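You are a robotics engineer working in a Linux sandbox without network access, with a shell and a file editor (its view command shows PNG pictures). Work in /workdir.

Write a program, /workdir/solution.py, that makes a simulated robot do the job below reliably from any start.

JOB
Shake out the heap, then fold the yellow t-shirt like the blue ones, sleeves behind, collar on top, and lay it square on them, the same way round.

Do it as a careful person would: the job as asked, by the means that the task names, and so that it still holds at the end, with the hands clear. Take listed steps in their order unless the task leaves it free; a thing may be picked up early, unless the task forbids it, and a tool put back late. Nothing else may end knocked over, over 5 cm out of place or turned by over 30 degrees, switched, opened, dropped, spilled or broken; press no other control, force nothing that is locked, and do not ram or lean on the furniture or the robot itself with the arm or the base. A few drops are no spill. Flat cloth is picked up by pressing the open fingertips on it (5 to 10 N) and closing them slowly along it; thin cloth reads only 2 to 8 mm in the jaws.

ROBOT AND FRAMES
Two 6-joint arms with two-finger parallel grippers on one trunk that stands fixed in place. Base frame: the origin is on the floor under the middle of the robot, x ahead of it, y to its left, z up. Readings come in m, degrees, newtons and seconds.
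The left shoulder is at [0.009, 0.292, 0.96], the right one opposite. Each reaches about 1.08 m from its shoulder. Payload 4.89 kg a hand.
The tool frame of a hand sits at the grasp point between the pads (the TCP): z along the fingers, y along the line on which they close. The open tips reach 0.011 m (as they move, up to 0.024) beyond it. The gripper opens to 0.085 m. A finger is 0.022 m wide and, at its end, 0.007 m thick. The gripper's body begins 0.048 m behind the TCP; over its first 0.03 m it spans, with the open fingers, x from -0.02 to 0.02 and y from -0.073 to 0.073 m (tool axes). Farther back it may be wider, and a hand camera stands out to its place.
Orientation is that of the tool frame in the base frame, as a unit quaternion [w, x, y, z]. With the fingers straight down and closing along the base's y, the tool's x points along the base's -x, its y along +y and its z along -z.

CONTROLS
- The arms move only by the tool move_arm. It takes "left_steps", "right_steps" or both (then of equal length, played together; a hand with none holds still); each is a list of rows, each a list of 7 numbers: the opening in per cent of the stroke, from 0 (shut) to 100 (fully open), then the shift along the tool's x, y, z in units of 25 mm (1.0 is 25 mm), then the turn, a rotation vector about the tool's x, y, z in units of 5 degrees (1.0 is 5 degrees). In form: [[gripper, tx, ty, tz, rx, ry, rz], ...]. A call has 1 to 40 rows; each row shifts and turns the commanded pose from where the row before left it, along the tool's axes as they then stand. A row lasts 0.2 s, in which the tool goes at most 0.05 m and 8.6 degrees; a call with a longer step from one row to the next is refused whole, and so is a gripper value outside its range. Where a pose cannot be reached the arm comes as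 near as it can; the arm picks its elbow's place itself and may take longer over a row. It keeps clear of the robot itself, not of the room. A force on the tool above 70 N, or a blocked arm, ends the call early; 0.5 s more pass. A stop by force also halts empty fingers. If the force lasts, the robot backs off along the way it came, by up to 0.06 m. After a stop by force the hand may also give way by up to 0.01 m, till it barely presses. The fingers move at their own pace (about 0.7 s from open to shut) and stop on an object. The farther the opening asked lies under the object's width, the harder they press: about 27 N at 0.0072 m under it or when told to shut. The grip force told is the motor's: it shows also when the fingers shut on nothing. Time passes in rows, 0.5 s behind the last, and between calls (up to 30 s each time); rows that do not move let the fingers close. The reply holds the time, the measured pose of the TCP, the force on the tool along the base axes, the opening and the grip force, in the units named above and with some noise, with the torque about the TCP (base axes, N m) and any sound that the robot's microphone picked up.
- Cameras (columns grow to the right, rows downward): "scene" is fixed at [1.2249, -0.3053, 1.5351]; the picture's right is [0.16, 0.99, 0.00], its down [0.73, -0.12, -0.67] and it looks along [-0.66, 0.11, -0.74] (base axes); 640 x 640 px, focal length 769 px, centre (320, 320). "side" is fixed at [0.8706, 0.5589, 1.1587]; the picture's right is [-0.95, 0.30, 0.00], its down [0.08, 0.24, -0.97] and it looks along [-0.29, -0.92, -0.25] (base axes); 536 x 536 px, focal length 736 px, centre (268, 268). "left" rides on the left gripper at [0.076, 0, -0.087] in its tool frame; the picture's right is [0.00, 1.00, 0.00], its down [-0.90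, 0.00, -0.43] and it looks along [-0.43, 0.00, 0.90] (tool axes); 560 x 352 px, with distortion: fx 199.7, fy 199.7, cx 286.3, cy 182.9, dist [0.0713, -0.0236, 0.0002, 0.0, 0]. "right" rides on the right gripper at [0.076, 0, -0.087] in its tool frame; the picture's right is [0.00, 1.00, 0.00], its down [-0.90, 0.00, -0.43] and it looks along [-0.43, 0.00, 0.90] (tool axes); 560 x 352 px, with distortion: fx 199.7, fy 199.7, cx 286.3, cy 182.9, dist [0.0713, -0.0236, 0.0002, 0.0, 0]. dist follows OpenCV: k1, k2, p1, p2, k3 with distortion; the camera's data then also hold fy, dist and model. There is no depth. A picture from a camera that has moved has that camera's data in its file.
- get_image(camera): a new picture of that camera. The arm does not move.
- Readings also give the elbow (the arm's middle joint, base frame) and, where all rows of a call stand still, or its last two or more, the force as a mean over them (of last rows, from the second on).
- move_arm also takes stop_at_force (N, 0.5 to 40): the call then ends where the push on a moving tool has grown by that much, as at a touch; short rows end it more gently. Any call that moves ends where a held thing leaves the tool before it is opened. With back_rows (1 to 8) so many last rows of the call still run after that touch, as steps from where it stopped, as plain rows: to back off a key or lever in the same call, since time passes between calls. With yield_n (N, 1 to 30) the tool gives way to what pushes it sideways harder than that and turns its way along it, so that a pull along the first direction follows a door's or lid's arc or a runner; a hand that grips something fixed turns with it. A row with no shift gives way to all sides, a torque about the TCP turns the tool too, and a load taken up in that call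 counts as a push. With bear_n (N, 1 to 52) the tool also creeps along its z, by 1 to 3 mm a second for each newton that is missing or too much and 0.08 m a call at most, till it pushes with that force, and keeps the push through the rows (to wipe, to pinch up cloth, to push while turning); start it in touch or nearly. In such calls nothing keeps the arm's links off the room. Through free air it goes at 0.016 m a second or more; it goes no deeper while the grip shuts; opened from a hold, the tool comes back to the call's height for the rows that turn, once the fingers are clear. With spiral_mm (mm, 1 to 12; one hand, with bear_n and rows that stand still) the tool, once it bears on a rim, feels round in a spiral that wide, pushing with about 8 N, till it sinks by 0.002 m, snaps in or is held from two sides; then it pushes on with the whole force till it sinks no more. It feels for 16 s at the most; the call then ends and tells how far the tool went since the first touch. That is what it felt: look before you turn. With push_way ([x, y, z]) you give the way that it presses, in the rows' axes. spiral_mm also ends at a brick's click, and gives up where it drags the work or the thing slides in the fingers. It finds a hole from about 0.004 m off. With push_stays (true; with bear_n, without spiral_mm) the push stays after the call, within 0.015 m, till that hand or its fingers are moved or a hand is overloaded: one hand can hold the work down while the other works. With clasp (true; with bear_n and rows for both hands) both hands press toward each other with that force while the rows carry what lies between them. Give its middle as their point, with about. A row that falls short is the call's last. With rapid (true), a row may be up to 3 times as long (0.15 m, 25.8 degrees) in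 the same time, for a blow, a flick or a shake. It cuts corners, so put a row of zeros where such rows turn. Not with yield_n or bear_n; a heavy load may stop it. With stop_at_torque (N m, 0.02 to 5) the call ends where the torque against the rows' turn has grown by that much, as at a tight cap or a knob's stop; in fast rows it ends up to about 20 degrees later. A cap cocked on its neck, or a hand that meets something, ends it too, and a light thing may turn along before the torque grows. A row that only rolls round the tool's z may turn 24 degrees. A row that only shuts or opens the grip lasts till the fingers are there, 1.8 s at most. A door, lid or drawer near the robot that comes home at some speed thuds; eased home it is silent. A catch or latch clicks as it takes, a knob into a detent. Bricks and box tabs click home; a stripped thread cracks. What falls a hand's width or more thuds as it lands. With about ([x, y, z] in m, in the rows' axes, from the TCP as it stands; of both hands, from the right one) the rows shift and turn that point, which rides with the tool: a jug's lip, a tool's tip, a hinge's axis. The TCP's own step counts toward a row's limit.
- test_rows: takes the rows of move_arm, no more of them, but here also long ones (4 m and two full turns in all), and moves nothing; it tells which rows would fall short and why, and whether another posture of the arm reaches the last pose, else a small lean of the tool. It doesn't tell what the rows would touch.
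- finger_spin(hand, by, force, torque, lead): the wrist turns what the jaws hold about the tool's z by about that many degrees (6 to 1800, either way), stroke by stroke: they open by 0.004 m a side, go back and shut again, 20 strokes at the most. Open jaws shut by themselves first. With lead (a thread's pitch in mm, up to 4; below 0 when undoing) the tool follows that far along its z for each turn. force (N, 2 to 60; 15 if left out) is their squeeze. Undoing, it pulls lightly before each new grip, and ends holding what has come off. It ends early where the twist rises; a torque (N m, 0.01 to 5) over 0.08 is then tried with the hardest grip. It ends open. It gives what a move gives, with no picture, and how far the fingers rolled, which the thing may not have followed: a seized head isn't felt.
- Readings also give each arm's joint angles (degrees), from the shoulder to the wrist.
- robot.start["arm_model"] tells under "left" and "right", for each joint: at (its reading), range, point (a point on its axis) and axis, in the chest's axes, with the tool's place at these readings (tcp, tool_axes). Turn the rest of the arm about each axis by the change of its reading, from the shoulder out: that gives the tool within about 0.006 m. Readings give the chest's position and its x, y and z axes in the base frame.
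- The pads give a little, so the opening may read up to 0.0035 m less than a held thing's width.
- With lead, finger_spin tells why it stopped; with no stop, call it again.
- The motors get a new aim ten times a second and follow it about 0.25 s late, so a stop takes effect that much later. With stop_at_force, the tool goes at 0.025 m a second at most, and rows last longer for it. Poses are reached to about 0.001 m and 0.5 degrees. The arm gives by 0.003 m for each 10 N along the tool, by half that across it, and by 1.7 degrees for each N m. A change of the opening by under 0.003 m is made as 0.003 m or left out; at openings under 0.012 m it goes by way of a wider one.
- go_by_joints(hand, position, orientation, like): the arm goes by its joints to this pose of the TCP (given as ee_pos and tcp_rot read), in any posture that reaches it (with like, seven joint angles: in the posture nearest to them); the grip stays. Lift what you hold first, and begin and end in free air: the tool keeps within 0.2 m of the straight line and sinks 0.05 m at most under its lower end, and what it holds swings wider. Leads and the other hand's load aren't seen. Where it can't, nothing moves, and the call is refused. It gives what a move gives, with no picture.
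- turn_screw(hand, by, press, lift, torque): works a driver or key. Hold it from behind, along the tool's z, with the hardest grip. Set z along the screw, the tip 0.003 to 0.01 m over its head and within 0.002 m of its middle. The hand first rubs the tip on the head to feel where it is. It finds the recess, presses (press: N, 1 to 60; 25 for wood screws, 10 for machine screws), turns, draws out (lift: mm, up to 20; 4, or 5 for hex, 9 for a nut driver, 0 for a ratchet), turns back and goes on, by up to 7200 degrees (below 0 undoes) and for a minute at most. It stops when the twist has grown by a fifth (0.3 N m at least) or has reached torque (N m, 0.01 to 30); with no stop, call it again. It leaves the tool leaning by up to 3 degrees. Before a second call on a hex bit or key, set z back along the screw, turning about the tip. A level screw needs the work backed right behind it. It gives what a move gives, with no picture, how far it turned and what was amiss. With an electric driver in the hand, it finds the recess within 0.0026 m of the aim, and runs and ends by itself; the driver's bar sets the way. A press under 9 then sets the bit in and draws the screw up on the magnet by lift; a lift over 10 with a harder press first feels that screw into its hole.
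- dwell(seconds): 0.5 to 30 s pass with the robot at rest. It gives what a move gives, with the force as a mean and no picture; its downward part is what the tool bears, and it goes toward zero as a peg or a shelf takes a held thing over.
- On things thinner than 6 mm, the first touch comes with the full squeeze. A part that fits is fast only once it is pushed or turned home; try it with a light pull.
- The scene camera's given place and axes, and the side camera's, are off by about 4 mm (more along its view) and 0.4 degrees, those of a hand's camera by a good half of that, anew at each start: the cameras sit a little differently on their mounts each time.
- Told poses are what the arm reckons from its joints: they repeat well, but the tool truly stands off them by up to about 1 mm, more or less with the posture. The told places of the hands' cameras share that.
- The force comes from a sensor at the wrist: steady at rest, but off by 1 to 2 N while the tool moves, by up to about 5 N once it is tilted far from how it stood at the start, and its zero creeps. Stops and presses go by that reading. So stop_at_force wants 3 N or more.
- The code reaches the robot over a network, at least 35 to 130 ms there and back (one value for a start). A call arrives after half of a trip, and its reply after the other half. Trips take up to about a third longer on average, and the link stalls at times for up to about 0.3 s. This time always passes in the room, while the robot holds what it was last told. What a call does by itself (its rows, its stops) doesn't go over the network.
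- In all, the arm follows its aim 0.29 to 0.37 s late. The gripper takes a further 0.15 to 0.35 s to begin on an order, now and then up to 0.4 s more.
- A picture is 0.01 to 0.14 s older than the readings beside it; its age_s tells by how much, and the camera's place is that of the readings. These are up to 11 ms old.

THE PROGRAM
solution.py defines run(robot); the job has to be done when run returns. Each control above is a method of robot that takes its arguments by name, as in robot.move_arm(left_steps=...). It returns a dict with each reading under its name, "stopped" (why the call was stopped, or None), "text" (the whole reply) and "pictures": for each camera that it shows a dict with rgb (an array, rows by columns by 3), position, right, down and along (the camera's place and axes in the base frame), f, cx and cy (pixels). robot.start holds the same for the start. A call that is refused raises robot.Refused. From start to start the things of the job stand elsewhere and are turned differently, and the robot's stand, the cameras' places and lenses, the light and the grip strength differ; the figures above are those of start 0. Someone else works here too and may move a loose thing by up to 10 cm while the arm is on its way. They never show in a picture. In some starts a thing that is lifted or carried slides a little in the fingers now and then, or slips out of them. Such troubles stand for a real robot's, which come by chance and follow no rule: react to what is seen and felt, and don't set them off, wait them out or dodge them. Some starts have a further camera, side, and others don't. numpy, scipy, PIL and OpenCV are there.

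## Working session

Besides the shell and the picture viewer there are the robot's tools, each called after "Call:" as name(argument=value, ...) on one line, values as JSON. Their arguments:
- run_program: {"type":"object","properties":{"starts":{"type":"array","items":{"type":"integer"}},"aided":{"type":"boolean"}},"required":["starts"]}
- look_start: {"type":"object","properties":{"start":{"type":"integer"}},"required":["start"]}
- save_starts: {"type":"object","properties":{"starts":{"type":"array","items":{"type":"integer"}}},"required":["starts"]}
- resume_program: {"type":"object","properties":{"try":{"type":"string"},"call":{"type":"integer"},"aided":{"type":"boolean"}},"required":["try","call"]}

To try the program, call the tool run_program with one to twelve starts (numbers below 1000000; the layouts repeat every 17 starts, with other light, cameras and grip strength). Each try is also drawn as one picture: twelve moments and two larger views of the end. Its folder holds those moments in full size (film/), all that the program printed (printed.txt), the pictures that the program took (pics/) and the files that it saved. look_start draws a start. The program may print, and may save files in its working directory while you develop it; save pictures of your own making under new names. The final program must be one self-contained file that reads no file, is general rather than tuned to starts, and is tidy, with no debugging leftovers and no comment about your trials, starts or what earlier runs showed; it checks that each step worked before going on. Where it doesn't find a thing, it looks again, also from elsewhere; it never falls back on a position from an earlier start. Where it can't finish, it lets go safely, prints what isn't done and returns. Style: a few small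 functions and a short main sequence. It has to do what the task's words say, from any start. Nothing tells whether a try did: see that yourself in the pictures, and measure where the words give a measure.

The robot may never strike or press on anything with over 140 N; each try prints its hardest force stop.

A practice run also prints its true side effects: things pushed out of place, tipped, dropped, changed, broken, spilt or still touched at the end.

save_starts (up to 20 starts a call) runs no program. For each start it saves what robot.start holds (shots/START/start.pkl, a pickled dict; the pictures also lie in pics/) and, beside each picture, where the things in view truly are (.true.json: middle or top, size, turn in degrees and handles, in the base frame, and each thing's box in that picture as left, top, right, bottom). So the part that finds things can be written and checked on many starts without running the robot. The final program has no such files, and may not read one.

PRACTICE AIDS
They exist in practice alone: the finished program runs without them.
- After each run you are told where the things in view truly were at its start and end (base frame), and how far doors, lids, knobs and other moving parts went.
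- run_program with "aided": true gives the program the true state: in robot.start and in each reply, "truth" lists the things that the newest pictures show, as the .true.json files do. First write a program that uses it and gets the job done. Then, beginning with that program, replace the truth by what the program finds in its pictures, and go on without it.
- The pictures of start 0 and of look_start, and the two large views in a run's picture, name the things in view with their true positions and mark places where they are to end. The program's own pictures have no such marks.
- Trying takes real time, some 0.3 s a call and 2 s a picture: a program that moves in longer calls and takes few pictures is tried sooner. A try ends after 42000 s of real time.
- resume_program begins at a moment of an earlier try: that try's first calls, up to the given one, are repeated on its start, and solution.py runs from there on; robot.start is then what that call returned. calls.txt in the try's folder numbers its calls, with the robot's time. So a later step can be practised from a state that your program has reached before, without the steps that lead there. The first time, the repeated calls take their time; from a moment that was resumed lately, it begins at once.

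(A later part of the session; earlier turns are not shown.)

```bash
cd /workdir/dev; ls; wc -l core.py vision.py skills.py job.py; cat build.sh; cat variants.py; cat devlog.py
```

```text
build.sh
core.py
devlog.py
ends.py
evalheap.py
evalhem.py
evalpile.py
exp1.py
exp2.py
exp3.py
flaps.py
flaps2.py
flats.py
heaps.py
job.py
kin.py
lg.sh
lib0.py
mock.py
mock2.py
mockall.py
old_core10.py
old_core5.py
old_core8.py
old_core9.py
old_job1.py
old_job10.py
old_job2.py
old_job3.py
old_job4.py
old_job5.py
old_job6.py
old_job7.py
old_job8.py
old_job9.py
old_skills1.py
old_skills10.py
old_skills3.py
old_skills4.py
old_skills5.py
old_skills6.py
old_skills7.py
old_skills8.py
old_skills9.py
old_vision10.py
old_vision4.py
old_vision5.py
old_vision6.py
old_vision8.py
old_vision9.py
packets.py
raw.py
reach.py
reach2.py
reach3.py
replay.py
sheet.py
skills.py
t1.py
t2.py
t3.py
t4.py
tops.py
util.py
variants.py
views.py
vision.py
  250 core.py
  218 vision.py
  153 skills.py
  331 job.py
  952 total
cd /workdir/dev; cat core.py vision.py skills.py job.py devlog.py variants.py > ../solution.py
VARIANTS={4:dict(again=1,twice=1,flat=1), 5:dict(askew=1,twice=1,flat=1), 10:dict(drop="right",flat=1), 2:dict(drop="left",flat=1), 11:dict(drop="right",flat=1),
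 3:dict(shakedrop="right",flat=1), 7:dict(shakedrop="left",flat=1)}
RESUME={}

# ---------------------------------------------------------------- DEV
import time as _time, json as _json
V = {}
_T0 = _time.time()
_LOG = []
def log(*a):
    _LOG.append(" ".join(str(x) for x in a))
    if V.get("echo"): print(_LOG[-1])
    else: open("log.txt", "w").write("\n".join(_LOG) + "\n")
def log_move(arms, n, hands):
    r = arms.reply
    extra = [l for l in r["text"].split("\n") if ("short" in l or "sound" in l or "heard" in l or "left the" in l)]
    log(f"[{_time.time()-_T0:5.0f}s {r['clock']:6.1f}] {n:2d}r", *(f"{h[0]}:{np.round(arms.measured(h)['at'],3).tolist()} y{arms.pose[h]['yaw']:.0f} l{np.round(arms.pose[h]['lean']).astype(int).tolist()} w{1000*r[h+'_width']:.1f} F{r[h+'_ft_force']}" for h in hands), r["stopped"] or "", *extra)
def log_picture(r, cam):
    for t in r.get("truth", []):
        if "yellow" in t["name"]: log("   truth", cam, {k: v for k, v in t.items() if k not in ("name", "box", "corners")}); break
    else: log("   pic", cam)
def setup(robot):
    np.set_printoptions(precision=3, suppress=True)
    th = {}
    for t in robot.start.get("truth", []): th.setdefault(t["name"], t["centre"][:2])
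    key = [v for k in ("small yellow t-shirt", "folded blue t-shirt") for v in th.get(k, (0, 0))]
    s = min(SIGN, key=lambda k: np.linalg.norm(np.array(SIGN[k]) - key)) if th else -1
    c = robot.start['clock']
    V.update(VARIANTS.get(s, {}) if c < 1 else RESUME[min(RESUME, key=lambda k: abs(k - c))])
    log("layout", s, V, key, SIGN.get(s))
SIGN = {0: [0.868, -0.247, 0.585, -0.151], 1: [0.815, 0.093, 0.577, 0.184], 2: [0.677, -0.077, 0.432, 0.054], 3: [0.758, -0.036, 0.497, 0.073], 4: [0.762, -0.004, 0.469, -0.022], 5: [0.799, 0.076, 0.503, 0.166], 6: [0.821, 0.125, 0.511, 0.086], 7: [0.693, -0.268, 0.383, -0.181], 8: [0.743, 0.08, 0.526, 0.113], 9: [0.676, -0.035, 0.381, 0.062], 10: [0.816, -0.246, 0.478, -0.235], 11: [0.779, 0.046, 0.499, -0.011], 12: [0.717, 0.096, 0.518, 0.242], 13: [0.762, 0.063, 0.444, -0.026], 14: [0.742, 0.004, 0.469, 0.05], 15: [0.859, -0.206, 0.5, -0.195], 16: [0.824, 0.18, 0.56, 0.264]}
```

```bash
cd /workdir/dev; cat core.py; cat vision.py
```

```text
"""Shake out the yellow t-shirt, fold it like the blue ones and lay it on them."""
import itertools

import cv2
import numpy as np
from scipy.spatial.transform import Rotation

HANDS = ("left", "right")
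SHOULDER = {"left": np.array([0.06, 0.42, 0.96]), "right": np.array([0.06, -0.42, 0.96])}
PARK = {"left": (0.45, 0.80, 1.10), "right": (0.45, -0.35, 1.10)}
UP = np.array([0.0, 0.0, 1.0])
STROKE = 0.085          # widest opening of the jaws
TIP = 0.024             # from the TCP to the ends of the shut fingers
TABLE = 0.739           # height of the table top
HAND_BALLS = np.array([(0, 0, -0.19, 0.048), (0, 0, -0.145, 0.047), (0, 0, -0.1, 0.042), (0, 0.038, -0.055, 0.024),
                       (0, -0.038, -0.055, 0.024), (0, 0, -0.02, 0.018), (0.081, 0, -0.098, 0.026)])
ROOM = np.full((28, 28), 0.02)      # gaps needed between the balls of the two arms; 2 are shoulder, 7 upper arm, the last 7 hand
ROOM[:9, :-7] = ROOM[:-7, :9] = 0.014
ROOM[8] = ROOM[:, 8] = 0.03
ROOM[:2, -7:] = ROOM[-7:, :2] = 0.04
LEANS = np.array([(a, b) for a in range(-60, 61, 6) for b in range(-60, 61, 6) if np.hypot(a, b) <= 60], float)


class Trouble(Exception):
    """A step did not work out."""


class Missed(Trouble):
    """The cloth was not caught, or not kept; it is worth another look and another try."""


# ---------------------------------------------------------------- geometry

def unit(v):
    return v / np.maximum(np.linalg.norm(v, axis=-1, keepdims=True), 1e-9)


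def heading(v):
    return np.degrees(np.arctan2(v[1], v[0]))


def toward(degrees):
    return np.stack([np.cos(np.radians(degrees)), np.sin(np.radians(degrees))], -1)


def left_of(v):
    return np.array([-v[1], v[0]])


def wrap(degrees, period=360.0):
    return (degrees + period / 2) % period - period / 2


def above(xy, height):
    return np.array([xy[0], xy[1], TABLE + height])


def tool_axes(yaw, lean):
    """Fingers down, turned by yaw, with their tips swung by lean (degrees toward x and y)."""
    yaw, lean = np.atleast_1d(yaw), np.atleast_2d(lean)
    turn = Rotation.from_rotvec(yaw[:, None] * UP, degrees=True)
    swing = Rotation.from_rotvec(np.c_[lean[:, 1], -lean[:, 0], 0 * lean[:, 0]], degrees=True)
    return (swing * turn).as_matrix() @ np.diag([-1.0, 1.0, -1.0])


def yaw_and_lean(axes):
    z = axes[:, 2]
    lean = unit(z[:2]) * np.degrees(np.arccos(np.clip(-z[2], -1, 1)))
    return heading(-(tool_axes(0.0, lean)[0] @ np.diag([-1.0, 1.0, -1.0])).T @ axes[:, 0]), lean


# ---------------------------------------------------------------- arms

def arm_shape(hand, tip, yaw, lean):
    """Balls (x, y, z, radius) that enclose the arm in each given posture, and how far each is from the arm's limits."""
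    axes = tool_axes(yaw, lean)
    side, base, z = (1 if hand == "left" else -1), SHOULDER[hand], axes[:, :, 2]
    tcp = tip - TIP * z
    wrist = tcp - 0.242 * z
    radius = np.linalg.norm((wrist - base)[:, :2], axis=1)
    swing = heading((wrist - base).T) + side * np.degrees(np.arcsin(np.minimum(1, 0.134 / radius)))
    inward = side * np.cross(np.c_[toward(swing), 0 * swing], UP)
    ahead = unit(side * np.cross(inward, z))
    knuckle = wrist - 0.1 * ahead
    fore = knuckle - 0.134 * inward
    span = np.linalg.norm(fore - base, axis=1, keepdims=True)
    way = (fore - base) / span
    along = np.minimum((span ** 2 + 0.425 ** 2 - 0.392 ** 2) / (2 * span), 0.425)
    elbow = base + along * way + np.sqrt(0.425 ** 2 - along ** 2) * side * np.cross(inward, way)
    links = [(base + 0.07 * inward, base + 0.15 * inward, 2, 0.065), (base + 0.138 * inward, elbow + 0.138 * inward, 7, 0.06),
             (elbow, fore, 6, 0.05), (fore, knuckle, 3, 0.05), (1.4 * knuckle - 0.4 * wrist, wrist, 3, 0.05)]
    balls = [np.c_[a + t * (b - a), 0 * swing + size] for a, b, count, size in links for t in np.linspace(0, 1, count)]
    balls += [np.c_[tcp + axes @ ball[:3], 0 * swing + ball[3]] for ball in HAND_BALLS]
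    roll = heading([-(axes[:, :, k] * ahead).sum(1) for k in (0, 1)])
    roll = yaw - swing + wrap(roll - yaw + swing)
    return np.stack(balls, 1), np.minimum.reduce([0.811 - span[:, 0], radius - 0.28, (170 - np.abs(roll)) / 500])


def clearance(balls, blocks):
    """How far the balls stay from the table and from blocks (middle, direction, half sizes, top)."""
    gap = balls[..., 2] - TABLE
    for middle, along, half, top in blocks.values():
        outside = np.maximum(np.abs((balls[..., :2] - middle) @ np.c_[along, left_of(along)]) - half, 0)
        gap = np.minimum(gap, np.hypot(np.linalg.norm(outside, axis=-1), np.maximum(balls[..., 2] - top, 0)))
    return (gap - balls[..., 3]).min(-1) - 0.004


def best_postures(options, blocks):
    """The cheapest pair of postures that the arms reach clear of each other, and by how much even that one misses.

    options[hand] holds arrays of equal length under at, yaw, lean and cost, and under end if the hand is to slide on."""
    balls, miss = {}, {}
    for hand, option in options.items():
        shapes = [arm_shape(hand, option[key], option["yaw"], option["lean"]) for key in ("at", "end") if key in option]
        balls[hand] = shapes[0][0]
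        miss[hand] = np.maximum(0, -np.min([np.minimum(slack, clearance(shape, blocks)) for shape, slack in shapes], 0))
    misses = miss["left"][:, None] + miss["right"]
    costs = options["left"]["cost"][:, None] + options["right"]["cost"] + 1e8 * misses
    best = (np.inf,)
    for chunk in np.split(np.argsort(costs, axis=None)[:4000], [1, 30, 200, 600, 1200, 2000, 3000]):
        if len(chunk) == 0 or costs.flat[chunk[0]] >= best[0]:
            break
        i, j = np.unravel_index(chunk, costs.shape)
        a, b = balls["left"][i][:, :, None], balls["right"][j][:, None]
        overlap = np.maximum(0, ROOM + a[..., 3] + b[..., 3] - np.linalg.norm(a[..., :3] - b[..., :3], axis=-1)).max((1, 2))
        best = min(best, *zip(costs[i, j] + 1e8 * overlap, misses[i, j] + overlap, i, j))
    return {h: {key: options[h][key][k] for key in ("at", "yaw", "lean")} for h, k in zip(HANDS, best[2:])}, best[1]


def lean_options(pose, others=LEANS[:0]):
    leans = np.vstack([pose["lean"], others])
    count = len(leans)
    return dict(at=np.tile(pose["at"], (count, 1)), yaw=np.full(count, pose["yaw"]), lean=leans, cost=((leans - pose["lean"]) ** 2).sum(1))


def with_reachable_leans(poses, free, blocks):
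    """The poses, with the hands named in free leaned as little off their wish as reach and clearance allow."""
    for others in (LEANS[:0], LEANS):
        found, miss = best_postures({h: lean_options(poses[h], others if h in free else LEANS[:0]) for h in HANDS}, blocks)
        if not miss:
            break
    if miss: log("   infeasible", round(miss, 4), {h: np.round(poses[h]["at"], 3) for h in HANDS})  # DEV
    if miss > 0.012:
        raise Trouble("the arms have no room for this move")
    return {hand: dict(poses[hand], lean=found[hand]["lean"]) for hand in HANDS}


def blend(a, b, t):
    return {h: {key: a[h][key] + t * (b[h][key] - a[h][key]) for key in a[h]} for h in HANDS}


def tcp_pose(pose):
    axes = tool_axes(pose["yaw"], pose["lean"])[0]
    return pose["at"] - TIP * axes[:, 2], axes


def row_between(a, b):
    (p, r), (q, s) = tcp_pose(a), tcp_pose(b)
    turn = Rotation.from_matrix(r.T @ s).as_rotvec(degrees=True)
    return [float(v) for v in (np.clip(100 * b["grip"] / STROKE, 0, 100), *(r.T @ (q - p) / 0.025), *(turn / 5))]


def rows_needed(a, b, step, turn):
    rows = np.array([row_between(a[h], b[h]) for h in HANDS])
    most = max(np.linalg.norm(rows[:, 1:4], axis=1).max() * 0.025 / step, np.linalg.norm(rows[:, 4:], axis=1).max() * 5 / turn)
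    return max(1, int(np.ceil(most)))


class Arms:
    """Both arms. A pose holds at (the fingertips' place), yaw, lean and grip (the opening)."""

    def __init__(self, robot):
        self.robot, self.reply = robot, robot.start
        self.blocks = {}                # what stands on the table, by name
        self.picked = {}                # the pose in which each hand last took cloth
        self.doubted = np.zeros(2)      # where the shirt lay when it last seemed to have been moved
        self.pose = {h: dict(self.measured(h), grip=min(STROKE, robot.start[h + "_width"])) for h in HANDS}

    def measured(self, hand):
        axes = Rotation.from_quat(np.roll(self.reply[hand + "_tcp_rot"], -1)).as_matrix()
        yaw, lean = yaw_and_lean(axes)
        return dict(at=self.reply[hand + "_ee_pos"] + TIP * axes[:, 2], yaw=yaw, lean=lean)

    def at(self, hand):
        return self.pose[hand]["at"].copy()

    def force(self, hand):
        return np.array(self.reply[hand + "_ft_force"])

    def holds(self, hand):
        return self.pose[hand]["grip"] == 0 and 0.0008 < self.reply[hand + "_width"] < 0.03

    def choose(self, options):
        """The best of the options for the hands named there; the other hand counts as parked."""
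        parked = {h: lean_options(dict(at=PARK[h], yaw=0.0, lean=np.zeros(2))) for h in HANDS}
        for hand, option in options.items():
            outward = heading((option["at"] - SHOULDER[hand]).T) + (10 if hand == "left" else -10)
            option["yaw"] = outward + wrap(option["yaw"] - outward)
        return best_postures({**parked, **options}, self.blocks)

    def plan(self, stops, scale):
        """The poses of both hands after each row."""
        path = [self.pose]
        for stop in stops:
            start, free = path[-1], [h for h in HANDS if h in stop and not stop.get("rigid")]
            goal = {h: dict(start[h], **{k: np.array(v, float) for k, v in stop.get(h, {}).items()}) for h in HANDS}
            goal = with_reachable_leans(goal, free, self.blocks)
            if not stop.get("ramp"):
                start = {h: dict(start[h], grip=goal[h]["grip"]) for h in HANDS}
            count = max(stop.get("rows", 1), rows_needed(start, goal, scale * stop.get("step", 0.046), scale * 7.8))
            for k in range(1, count + 1):
                last, pose = path[-1], with_reachable_leans(blend(start, goal, k / count), free, self.blocks)
                parts = rows_needed(last, pose, scale * 0.049, scale * 8.4)
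                path += [blend(last, pose, i / parts) for i in range(1, parts + 1)]
        return path

    def move(self, *stops, **options):
        """Go through the stops: each gives what changes for each hand, and perhaps rows, step, ramp or rigid."""
        path = self.plan(stops, 3 if options.get("rapid") else 1)
        hands = [h for h in HANDS if any(h in stop for stop in stops)]
        shut = [h for h in hands if self.pose[h]["grip"] == path[-1][h]["grip"] == 0]
        holding = shut if all(map(self.holds, shut)) else []
        most = 6 if "stop_at_force" in options else 12 if any(map(self.holds, HANDS)) else 40
        size = int(np.ceil((len(path) - 1) / np.ceil((len(path) - 1) / most)))
        for first in range(0, len(path) - 1, size):
            part = path[first:first + size + 1]
            rows = {h + "_steps": [row_between(a[h], b[h]) for a, b in zip(part, part[1:])] for h in hands}
            self.reply = self.robot.move_arm(**rows, **options)
            self.pose, astray = dict(part[-1]), False
            for hand in hands:
                wanted, seen = self.pose[hand], self.measured(hand)
                miss = np.linalg.norm(seen["at"] - wanted["at"])
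                if miss > 0.002 or "bear_n" in options:
                    self.pose[hand] = dict(wanted, at=seen["at"] - 0.0003 * self.force(hand) * ("bear_n" in options))
                if abs(wrap(seen["yaw"] - wanted["yaw"])) + np.linalg.norm(seen["lean"] - wanted["lean"]) > 2:
                    self.pose[hand] = dict(self.pose[hand], yaw=wanted["yaw"] + wrap(seen["yaw"] - wanted["yaw"]), lean=seen["lean"])
                astray |= miss > 0.025
            log_move(self, len(part) - 1, hands)  # DEV
            if not all(map(self.holds, holding)):
                raise Missed("the cloth slipped out of the fingers")
            if "stop_at_force" in options and self.reply["stopped"]:
                return
            if astray or self.reply["stopped"]:
                raise Trouble(self.reply["stopped"] or "an arm fell short of its goal")

    def picture(self, camera):
        reply = self.robot.get_image(camera=camera)
        log_picture(reply, camera)  # DEV
        return dict(reply["pictures"][camera], opening=self.reply.get(camera + "_width", STROKE))


# ---------------------------------------------------------------- seeing

PILE_HEIGHT = 0.042
CELL = 0.002
CORNER = np.array([0.1, -0.7])
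GRID = CORNER + CELL * np.moveaxis(np.mgrid[:500, :1050], 0, -1).astype(np.float32)


def cell_of(xy):
    index = np.rint((np.asarray(xy) - CORNER) / CELL).astype(int)
    return np.clip(index[..., 0], 0, GRID.shape[0] - 1), np.clip(index[..., 1], 0, GRID.shape[1] - 1)


def disc(radius):
    size = 2 * int(round(radius / CELL)) + 1
    return cv2.getStructuringElement(cv2.MORPH_ELLIPSE, (size, size))


def morph(mask, operation, radius):
    return cv2.morphologyEx(mask.astype(np.uint8), operation, disc(radius)) > 0


def from_above(picture, height):
    """The picture laid on the grid at that height over the table, and where the view is not hidden by the own fingers."""
    offset = np.dstack([GRID, np.full(GRID.shape[:2], TABLE + height)]) - picture["position"]
    x, y, z = (offset @ picture[axis] for axis in ("right", "down", "along"))
    x, y = x / np.maximum(z, 0.01), y / np.maximum(z, 0.01)
    r2 = np.minimum(x * x + y * y, 3.0)
    k1, k2, p1, p2, k3 = picture.get("dist", np.zeros(5))
    gain = 1 + r2 * (k1 + r2 * (k2 + r2 * k3))
    u = picture["f"] * (x * gain + 2 * p1 * x * y + p2 * (r2 + 2 * x * x)) + picture["cx"]
    v = picture.get("fy", picture["f"]) * (y * gain + p1 * (r2 + 2 * y * y) + 2 * p2 * x * y) + picture["cy"]
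    rows, columns = picture["rgb"].shape[:2]
    seen = (z > 0.01) & (u > 1) & (u < columns - 2) & (v > 1) & (v < rows - 2)
    if "dist" in picture:
        finger = picture.get("opening", STROKE) / 0.27
        seen &= (y < 0.11) | ((np.abs(x) < finger - 0.02) & (y < 0.65)) | ((np.abs(x) > finger + 0.24) & (y < 0.28))
    rgb = cv2.remap(picture["rgb"], u.astype(np.float32), v.astype(np.float32), cv2.INTER_LINEAR)
    return rgb.astype(np.float32), seen


def colours(rgb):
    """Masks of the yellow, red, green and blue cells."""
    r, g, b = np.moveaxis(rgb, -1, 0)
    top = rgb.max(-1) + 12
    return dict(yellow=((np.minimum(r, g) - b) / top > 0.2) & (r > 0.97 * g) & (g > 0.55 * r),
                red=((r - g) / top > 0.36) & ((r - b) / top > 0.4),
                green=((g - r) / top > 0.15) & ((g - b) / top > 0.2),
                blue=((b - r) / top > 0.38) & (g > r))


def pieces(mask, least):
    """The connected parts of at least that area, filled, the largest first."""
    contours, _ = cv2.findContours(mask.astype(np.uint8), cv2.RETR_EXTERNAL, cv2.CHAIN_APPROX_NONE)
    contours = sorted((c for c in contours if cv2.contourArea(c) * CELL ** 2 > least), key=cv2.contourArea, reverse=True)
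    return [cv2.drawContours(np.zeros(mask.shape, np.uint8), [c], 0, 1, -1) > 0 for c in contours]


def shirt_in(picture, height):
    """The cells that the shirt covers in this picture, those of its print, and the cells that the picture shows."""
    rgb, seen = from_above(picture, height)
    colour = {name: mask & seen for name, mask in colours(rgb).items()}
    cloth = morph(colour["yellow"] | colour["red"] | colour["green"], cv2.MORPH_CLOSE, 0.004)
    shirt = np.zeros_like(seen)
    for piece in pieces(cloth, 0.0005):
        if colour["yellow"][piece].mean() > 0.6 and colour["green"][piece].mean() < 0.16:
            shirt |= piece
    return shirt, shirt & colour["red"], seen


def agreed(masks, seens):
    """The cells that are set in every picture that shows them. High parts, which shift from view to view, drop out."""
    return np.any(masks, 0) & np.all([mask | ~seen for mask, seen in zip(masks, seens)], 0)


def footprint(pictures, height=0.003):
    """The shirt: the cells it covers, its print's place if that shows, and whether it is all in view. None if there is no shirt."""
    shirts, prints, seens = zip(*(shirt_in(picture, height) for picture in pictures))
    found = pieces(agreed(shirts, seens), 0.008)
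    if not found:
        return None
    red = GRID[np.any(prints, 0) & found[0]]
    return dict(mask=found[0], middle=GRID[found[0]].mean(0), prints=[red.mean(0)] if len(red) * CELL ** 2 > 0.0003 else [],
                whole=np.any(seens, 0)[morph(found[0], cv2.MORPH_DILATE, 0.004)].all(), height=height)


def has_moved(shirt, picture, place):
    """Whether cloth that lay near place is gone from this picture, or a flat shirt has spread beyond its outline."""
    mask, _, seen = shirt_in(picture, shirt["height"])
    changed = morph(shirt["mask"], cv2.MORPH_ERODE, 0.014) & ~mask
    if not shirt.get("heaped"):
        changed |= mask & ~morph(shirt["mask"], cv2.MORPH_DILATE, 0.024)
    near = np.linalg.norm(GRID - place, axis=-1) < (0.1 if shirt.get("heaped") else 0.06)
    log("   changed", (changed & near & seen).sum() * CELL ** 2, "seen", (near & seen).sum() / near.sum())  # DEV
    return (changed & near & morph(seen, cv2.MORPH_ERODE, 0.004)).sum() * CELL ** 2 > 0.0008


def outline(mask):
    """Points one cell apart round the mask, counter-clockwise."""
    contour = max(cv2.findContours(mask.astype(np.uint8), cv2.RETR_EXTERNAL, cv2.CHAIN_APPROX_NONE)[0], key=len)
    points = CORNER + CELL * contour[:, 0, ::-1]
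    if np.sum(points[:, 0] * np.roll(points[:, 1], -1) - points[:, 1] * np.roll(points[:, 0], -1)) < 0:
        points = points[::-1]
    points = sum(np.roll(points, k, 0) for k in (-1, 0, 1)) / 3
    run = np.r_[0, np.cumsum(np.linalg.norm(np.diff(points, axis=0), axis=1))]
    marks = np.arange(0, run[-1], CELL)
    return np.c_[np.interp(marks, run, points[:, 0]), np.interp(marks, run, points[:, 1])]


def corners_of(mask):
    """The outline's outer corners: place, direction into the cloth, and likeness (0 to 1) to a sewn right angle."""
    points = outline(mask)
    def edge(near, far):
        return unit(np.roll(points, -far, 0) - np.roll(points, -near, 0))
    def turning(near, far):
        return wrap(heading(edge(near, far).T) - heading(edge(-far, -near).T))
    wide, close = turning(3, 15), turning(1, 6)
    sharp = turning(0, 8)
    found = []
    for k in np.flatnonzero((sharp > 40) & np.all([sharp >= np.roll(sharp, s) for s in range(-8, 9)], 0)):
        likeness = np.exp(-((wide[k] - 90) / 30) ** 2 - ((close[k] - 75) / 45) ** 2)
        found.append(dict(at=points[k], inward=unit(edge(3, 15)[k] - edge(-15, -3)[k]), likeness=likeness))
    return found


def cover(mask, origin, along, u, v):
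    """The share of a rectangle (ranges u along the direction and v to its left) that the mask covers."""
    a, b = np.meshgrid(np.arange(*u, 0.004), np.arange(*v, 0.004))
    return mask[cell_of(origin + a[..., None] * along + b[..., None] * left_of(along))].mean()


def extent(mask, origin, way, band=0.011):
    """How far the mask reaches from origin along way, within band of that line."""
    cells = GRID[mask] - origin
    return np.max(cells[np.abs(cells @ left_of(way)) < band] @ way, initial=0) + CELL / 2


def middle_line(mask, origin, along, marks):
    """The line midway between the side edges at these distances from origin: its start, its direction, and the widths."""
    left, right = (np.array([extent(mask, origin + u * along, side * left_of(along)) for u in marks]) for side in (1, -1))
    slope, offset = np.polyfit(marks, (left - right) / 2, 1)
    return origin + offset * left_of(along), unit(along + slope * left_of(along)), left + right


def straight_edge(mask, facing=0):
    """The longest straight edge that faces roughly in this direction: its middle, and the direction from it into the cloth."""
    points, ways = outline(mask), -toward(facing + np.arange(-55, 56))
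    depth = points @ ways.T - (points @ ways.T).min(0)
    best = np.argmax(np.maximum(0, 0.02 - depth).sum(0))
    return points[depth[:, best] < 0.015].mean(0), ways[best]


def find_hem(shirt):
    """The hem's middle, left and right corner, the direction toward the collar and half the width, if the hem lies out straight."""
    mask, points = shirt["mask"], outline(shirt["mask"])
    for facing in (0, 180) if shirt["prints"] else (0,):
        middle, along = straight_edge(mask, facing)
        middle, _, widths = middle_line(mask, middle, along, (0.04, 0.06, 0.08))
        if np.abs(widths - 0.315).max() < 0.04 and cover(mask, middle, along, (0.015, 0.08), (-0.12, 0.12)) > 0.95 \
                and all((place - middle) @ along > 0.19 for place in shirt["prints"]):
            points = points[(points - middle) @ along < 0.06]
            corners = [points[np.argmax(points @ (side * left_of(along) - along))] for side in (-1, 1)]
            return dict(middle=middle, corners=sorted(corners, key=lambda corner: -corner[1]), along=along, half=widths.mean() / 2)
    return None


def side_edge(mask, out, marks):
    """Where the side edge that faces out, fitted at these distances from the hem, meets the hem; and its direction."""
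    middle, along = straight_edge(mask)
    out = np.sign(out @ left_of(along)) * left_of(along)
    slope, offset = np.polyfit(marks, [extent(mask, middle + u * along, out) for u in marks], 1)
    return middle + offset * out, unit(along + slope * out)


def rectangle_of(mask):
    """Middle, direction of the long side, length and width of the smallest rectangle round the mask."""
    middle, size, angle = cv2.minAreaRect(outline(mask).astype(np.float32))
    return np.array(middle), toward(angle if size[0] > size[1] else angle + 90), max(size) + CELL, min(size) + CELL


def box_of(mask, along):
    """Middle, length and width of the box round the mask that lies along this direction."""
    axes = np.c_[along, left_of(along)]
    low, high = np.percentile(GRID[mask] @ axes, [0.3, 99.7], axis=0)
    return dict(middle=axes @ (low + high) / 2, along=along, length=high[0] - low[0] + CELL, width=high[1] - low[1] + CELL)


def band_of(mask, way):
    """The box of a shirt with folded sides, which lies roughly along way; its side edges give the direction."""
    marks = np.linspace(-0.32, 0.32, 9) * box_of(mask, way)["length"]
    _, along, widths = middle_line(mask, GRID[mask].mean(0), way, marks)
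    return dict(box_of(mask, along), widths=widths)


def pile_in(pictures):
    """The pile's middle, direction toward its collar, length and width; None unless the pictures show all of it."""
    views, seens = zip(*(from_above(picture, PILE_HEIGHT) for picture in pictures))
    blue, seen = agreed([colours(rgb)["blue"] & seen for rgb, seen in zip(views, seens)], seens), np.any(seens, 0)
    for piece in pieces(morph(blue, cv2.MORPH_OPEN, 0.004), 0.025):
        middle, along, length, width = rectangle_of(piece)
        if length < 0.3 and piece.sum() * CELL ** 2 > 0.8 * length * width and seen[morph(piece, cv2.MORPH_DILATE, 0.004)].all():
            lines = np.hypot(*np.gradient(cv2.GaussianBlur(views[0].mean(-1), (0, 0), 1.2)))
            ends = [cover(lines, middle, s * along, (length / 2 - 0.07, length / 2 - 0.03), (-0.05, 0.05)) for s in (1, -1)]
            return dict(middle=middle, along=along if ends[0] > ends[1] else -along, length=length, width=width, outline=outline(piece)[::5])
    return None


def bluest(pictures, otherwise):
    """The middle of the largest blue patch in the pictures."""
    views = [from_above(picture, PILE_HEIGHT) for picture in pictures]
    blue = pieces(np.any([colours(rgb)["blue"] & seen for rgb, seen in views], 0), 0.008)
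    return GRID[blue[0]].mean(0) if blue else otherwise


def beside(pile, point):
    """How far the point lies outside the pile's outline."""
    return -cv2.pointPolygonTest(pile["outline"].astype(np.float32), tuple(map(float, point)), True)
```

```bash
cd /workdir/dev; cat skills.py
```

```text
# ---------------------------------------------------------------- what the hands do

UPRIGHT = dict(lean=(0, 0))


def view_options(hand, eye, target):
    """Postures that put the hand's camera at or near eye, with target in the free part of its picture."""
    options = []
    for short in (0.0, 0.04, 0.08, 0.14):
        place = eye + short * unit((SHOULDER[hand] - eye) * [1, 1, 0])
        aim = unit(target - place)
        for yaw in range(-180, 180, 30):
            lean = unit(aim[:2]) * np.degrees(np.arccos(-aim[2])) - 7 * toward(yaw)
            tip = place - tool_axes(yaw, lean)[0] @ [0.076, 0, -0.087 - TIP]
            options.append((tip, yaw, lean, abs(yaw) + 5000 * short))
    return dict(zip(("at", "yaw", "lean", "cost"), map(np.array, zip(*options))))


def look(arms, target, **eyes):
    """Pictures of a place on the table from the given eyes, one for each hand named; the other hand parks."""
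    poses, _ = arms.choose({hand: view_options(hand, eye, above(target, 0)) for hand, eye in eyes.items()})
    arms.move({hand: dict(pose, grip=STROKE) for hand, pose in poses.items()})
    return [arms.picture(hand) for hand in eyes]


def edge_spot(edge, inward, bite=0.026, height=0.002, play=0, tilt=0):
    """One finger is to stand still on the cloth, bite inside its edge; the other, lower by the tilt, sweeps the edge up to it."""
    return dict(at=edge + (bite - 0.002) * inward, way=inward, slide=bite / 2, play=play, tilt=tilt, height=height, opening=bite + 0.004)


def pinch_options(spot):
    """Postures from which the jaws shut on the spot as they slide along its way, give or take its play."""
    options = []
    for turn in np.arange(-spot["play"], spot["play"] + 1, 10):
        way = toward(heading(spot["way"]) + turn)
        start, end = above(spot["at"] - spot["slide"] * way, spot["height"]), above(spot["at"], spot["height"])
        for yaw in heading(way) + np.array([-90, 90]):
            for lean in range(-45, 46, 5):
                swing = lean * toward(yaw)
                edge = np.append(np.sign(lean) * 0.009 * np.cos(np.radians(lean)) * toward(yaw), 0.0095 * abs(np.sin(np.radians(lean))))
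                cost = (swing ** 2).sum() + 0.2 * turn ** 2 + (5 * abs(wrap(yaw - spot["yaw"])) if "yaw" in spot else 0.2 * abs(wrap(yaw)))
                options.append((start + edge, end + edge, wrap(yaw), swing + spot["tilt"] * way, cost))
    return dict(zip(("at", "end", "yaw", "lean", "cost"), map(np.array, zip(*options))))


def hover(arms, spots, height):
    """Bring the open fingers over the spots; gives the poses in which they will touch."""
    poses, miss = arms.choose({hand: pinch_options(spot) for hand, spot in spots.items()})
    if miss > 0.006:
        raise Trouble("the cloth lies out of reach")
    over = {hand: dict(poses[hand], at=poses[hand]["at"] + height * UP, grip=spot["opening"]) for hand, spot in spots.items()}
    idle = {hand: poses[hand] for hand in HANDS if hand not in spots and np.linalg.norm(arms.at(hand) - PARK[hand]) > 0.01}
    arms.move({**over, **idle})
    return {hand: poses[hand] for hand in spots}


def pinch(arms, shirt, spots):
    """See that the shirt still lies as it lay, press the open fingertips on the spots and shut them slowly along it."""
    poses = hover(arms, spots, 0.14 if shirt.get("heaped") else 0.08)
    seen_again = np.linalg.norm(shirt["middle"] - arms.doubted) < 0.005
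    if not seen_again and any([has_moved(shirt, arms.picture(hand), spot["at"]) for hand, spot in spots.items()]):
        arms.doubted = shirt["middle"]
        raise Missed("the shirt has been moved")
    arms.move({h: dict(p, at=p["at"] + 0.018 * UP) for h, p in poses.items()},
              dict({h: dict(at=p["at"] + 0.001 * UP) for h, p in poses.items()}, rows=2, rigid=True))
    lines = {h: toward(pose["yaw"] + 90) for h, pose in poses.items()}
    slides = {h: np.append(np.copysign(spots[h]["slide"], line @ spots[h]["way"]) * line, 0) for h, line in lines.items()}
    arms.move(dict({h: {} for h in poses}, rows=2, rigid=True),
              dict({h: dict(at=arms.at(h) + slides[h], grip=0.0) for h in poses}, rows=4, ramp=True, rigid=True), bear_n=6)
    arms.picked.update(poses)
    if not all(arms.holds(hand) for hand in poses):
        release(arms, list(poses), opening=0.04)
        raise Missed("the fingers shut on nothing")


def release(arms, hands, way=(0, 0), wipe=0.025, opening=0.018):
    """Open the fingers, stroke on along way so that the rear one lays the edge flat, and rise."""
    way = np.append(way, 0)
    arms.move(dict({h: dict(at=arms.at(h) + opening / 2 * way, grip=opening) for h in hands}, rows=3),
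              dict({h: dict(at=arms.at(h) + (opening / 2 + wipe) * way) for h in hands}, rows=2),
              dict({h: dict(at=arms.at(h) + (opening / 2 + wipe) * way + 0.06 * UP) for h in hands}, rows=2))


def let_go(arms):
    """Put what is still held back where it was taken, open the fingers and raise them clear of the cloth."""
    shut = [h for h in HANDS if arms.pose[h]["grip"] == 0 and h in arms.picked]
    heights = {h: max(0.1, arms.at(h)[2] - TABLE) for h in HANDS}
    raised = {h: dict(at=above(arms.at(h), heights[h])) for h in HANDS}
    back = [{h: dict(arms.picked[h], at=above(arms.picked[h]["at"], height or heights[h])) for h in shut} for height in (None, 0.015)]
    for step in (lambda: arms.move(raised, *back), lambda: shut and release(arms, shut, opening=0.04)):
        try:
            step()
        except (Trouble, arms.robot.Refused):
            pass


def turn_over(arms, shirt, edge, target, way, height, arch):
    """Take the cloth by this point of its edge with the left hand and turn it over along way, in an arch, onto the target."""
    pinch(arms, shirt, dict(left=edge_spot(edge, way)))
    start, lean = arms.at("left"), arms.pose["left"]["lean"]
    travel = above(target - 0.03 * way, height) - start
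    arc = [(t, travel * (1 - np.cos(np.pi * t)) / 2 + arch * np.linalg.norm(travel) * np.sin(np.pi * t) * UP) for t in np.arange(1, 7) / 6]
    arms.move(*(dict(left=dict(at=start + shift, lean=(1 - t) * lean), step=0.035) for t, shift in arc))
    release(arms, ["left"], way)


def shifted(arms, shift, rise, **rest):
    """A stop for both hands, upright, this far from where they are."""
    return dict({h: dict(at=arms.at(h) + np.append(shift, rise), **UPRIGHT) for h in HANDS}, **rest)


def abreast(x, y, height, span, **rest):
    return {hand: dict(rest, at=above((x, y + side * span / 2), height)) for hand, side in zip(HANDS, (1, -1))}


def span_of(arms):
    return np.linalg.norm(arms.at("left") - arms.at("right"))


def stretch(arms, most):
    """Draw the hands apart till the cloth between them is just taut, or to this span."""
    x, y, z = (arms.at("left") + arms.at("right")) / 2
    while span_of(arms) < most - 0.01:
        arms.move(dict(abreast(x, y, z - TABLE, most), step=0.01), stop_at_force=3)
        if arms.reply["stopped"] and arms.force("right")[1] - arms.force("left")[1] > 4:
            return span_of(arms) - 0.015
    return most


def between(arms):
    return (arms.at("left") + arms.at("right"))[:2] / 2


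def farthest(arms, y, yaws):
    """How far ahead both hands get, abreast as they are and just over the table."""
    for x in np.arange(0.8, 0.5, -0.01):
        goal = abreast(x, y, 0.01, span_of(arms), lean=np.zeros(2))
        if not best_postures({h: lean_options(dict(goal[h], yaw=yaws[h]), LEANS[np.hypot(*LEANS.T) < 51]) for h in HANDS}, arms.blocks)[1]:
            break
    return x


def retried(step, arms, *arguments):
    """Do a step that begins with a look; after a miss, do it again."""
    for tries_left in (2, 1, 0):
        try:
            return step(arms, *arguments)
        except Missed as missed:
            log("missed", missed)  # DEV
            if not tries_left:
                raise
            let_go(arms)
```

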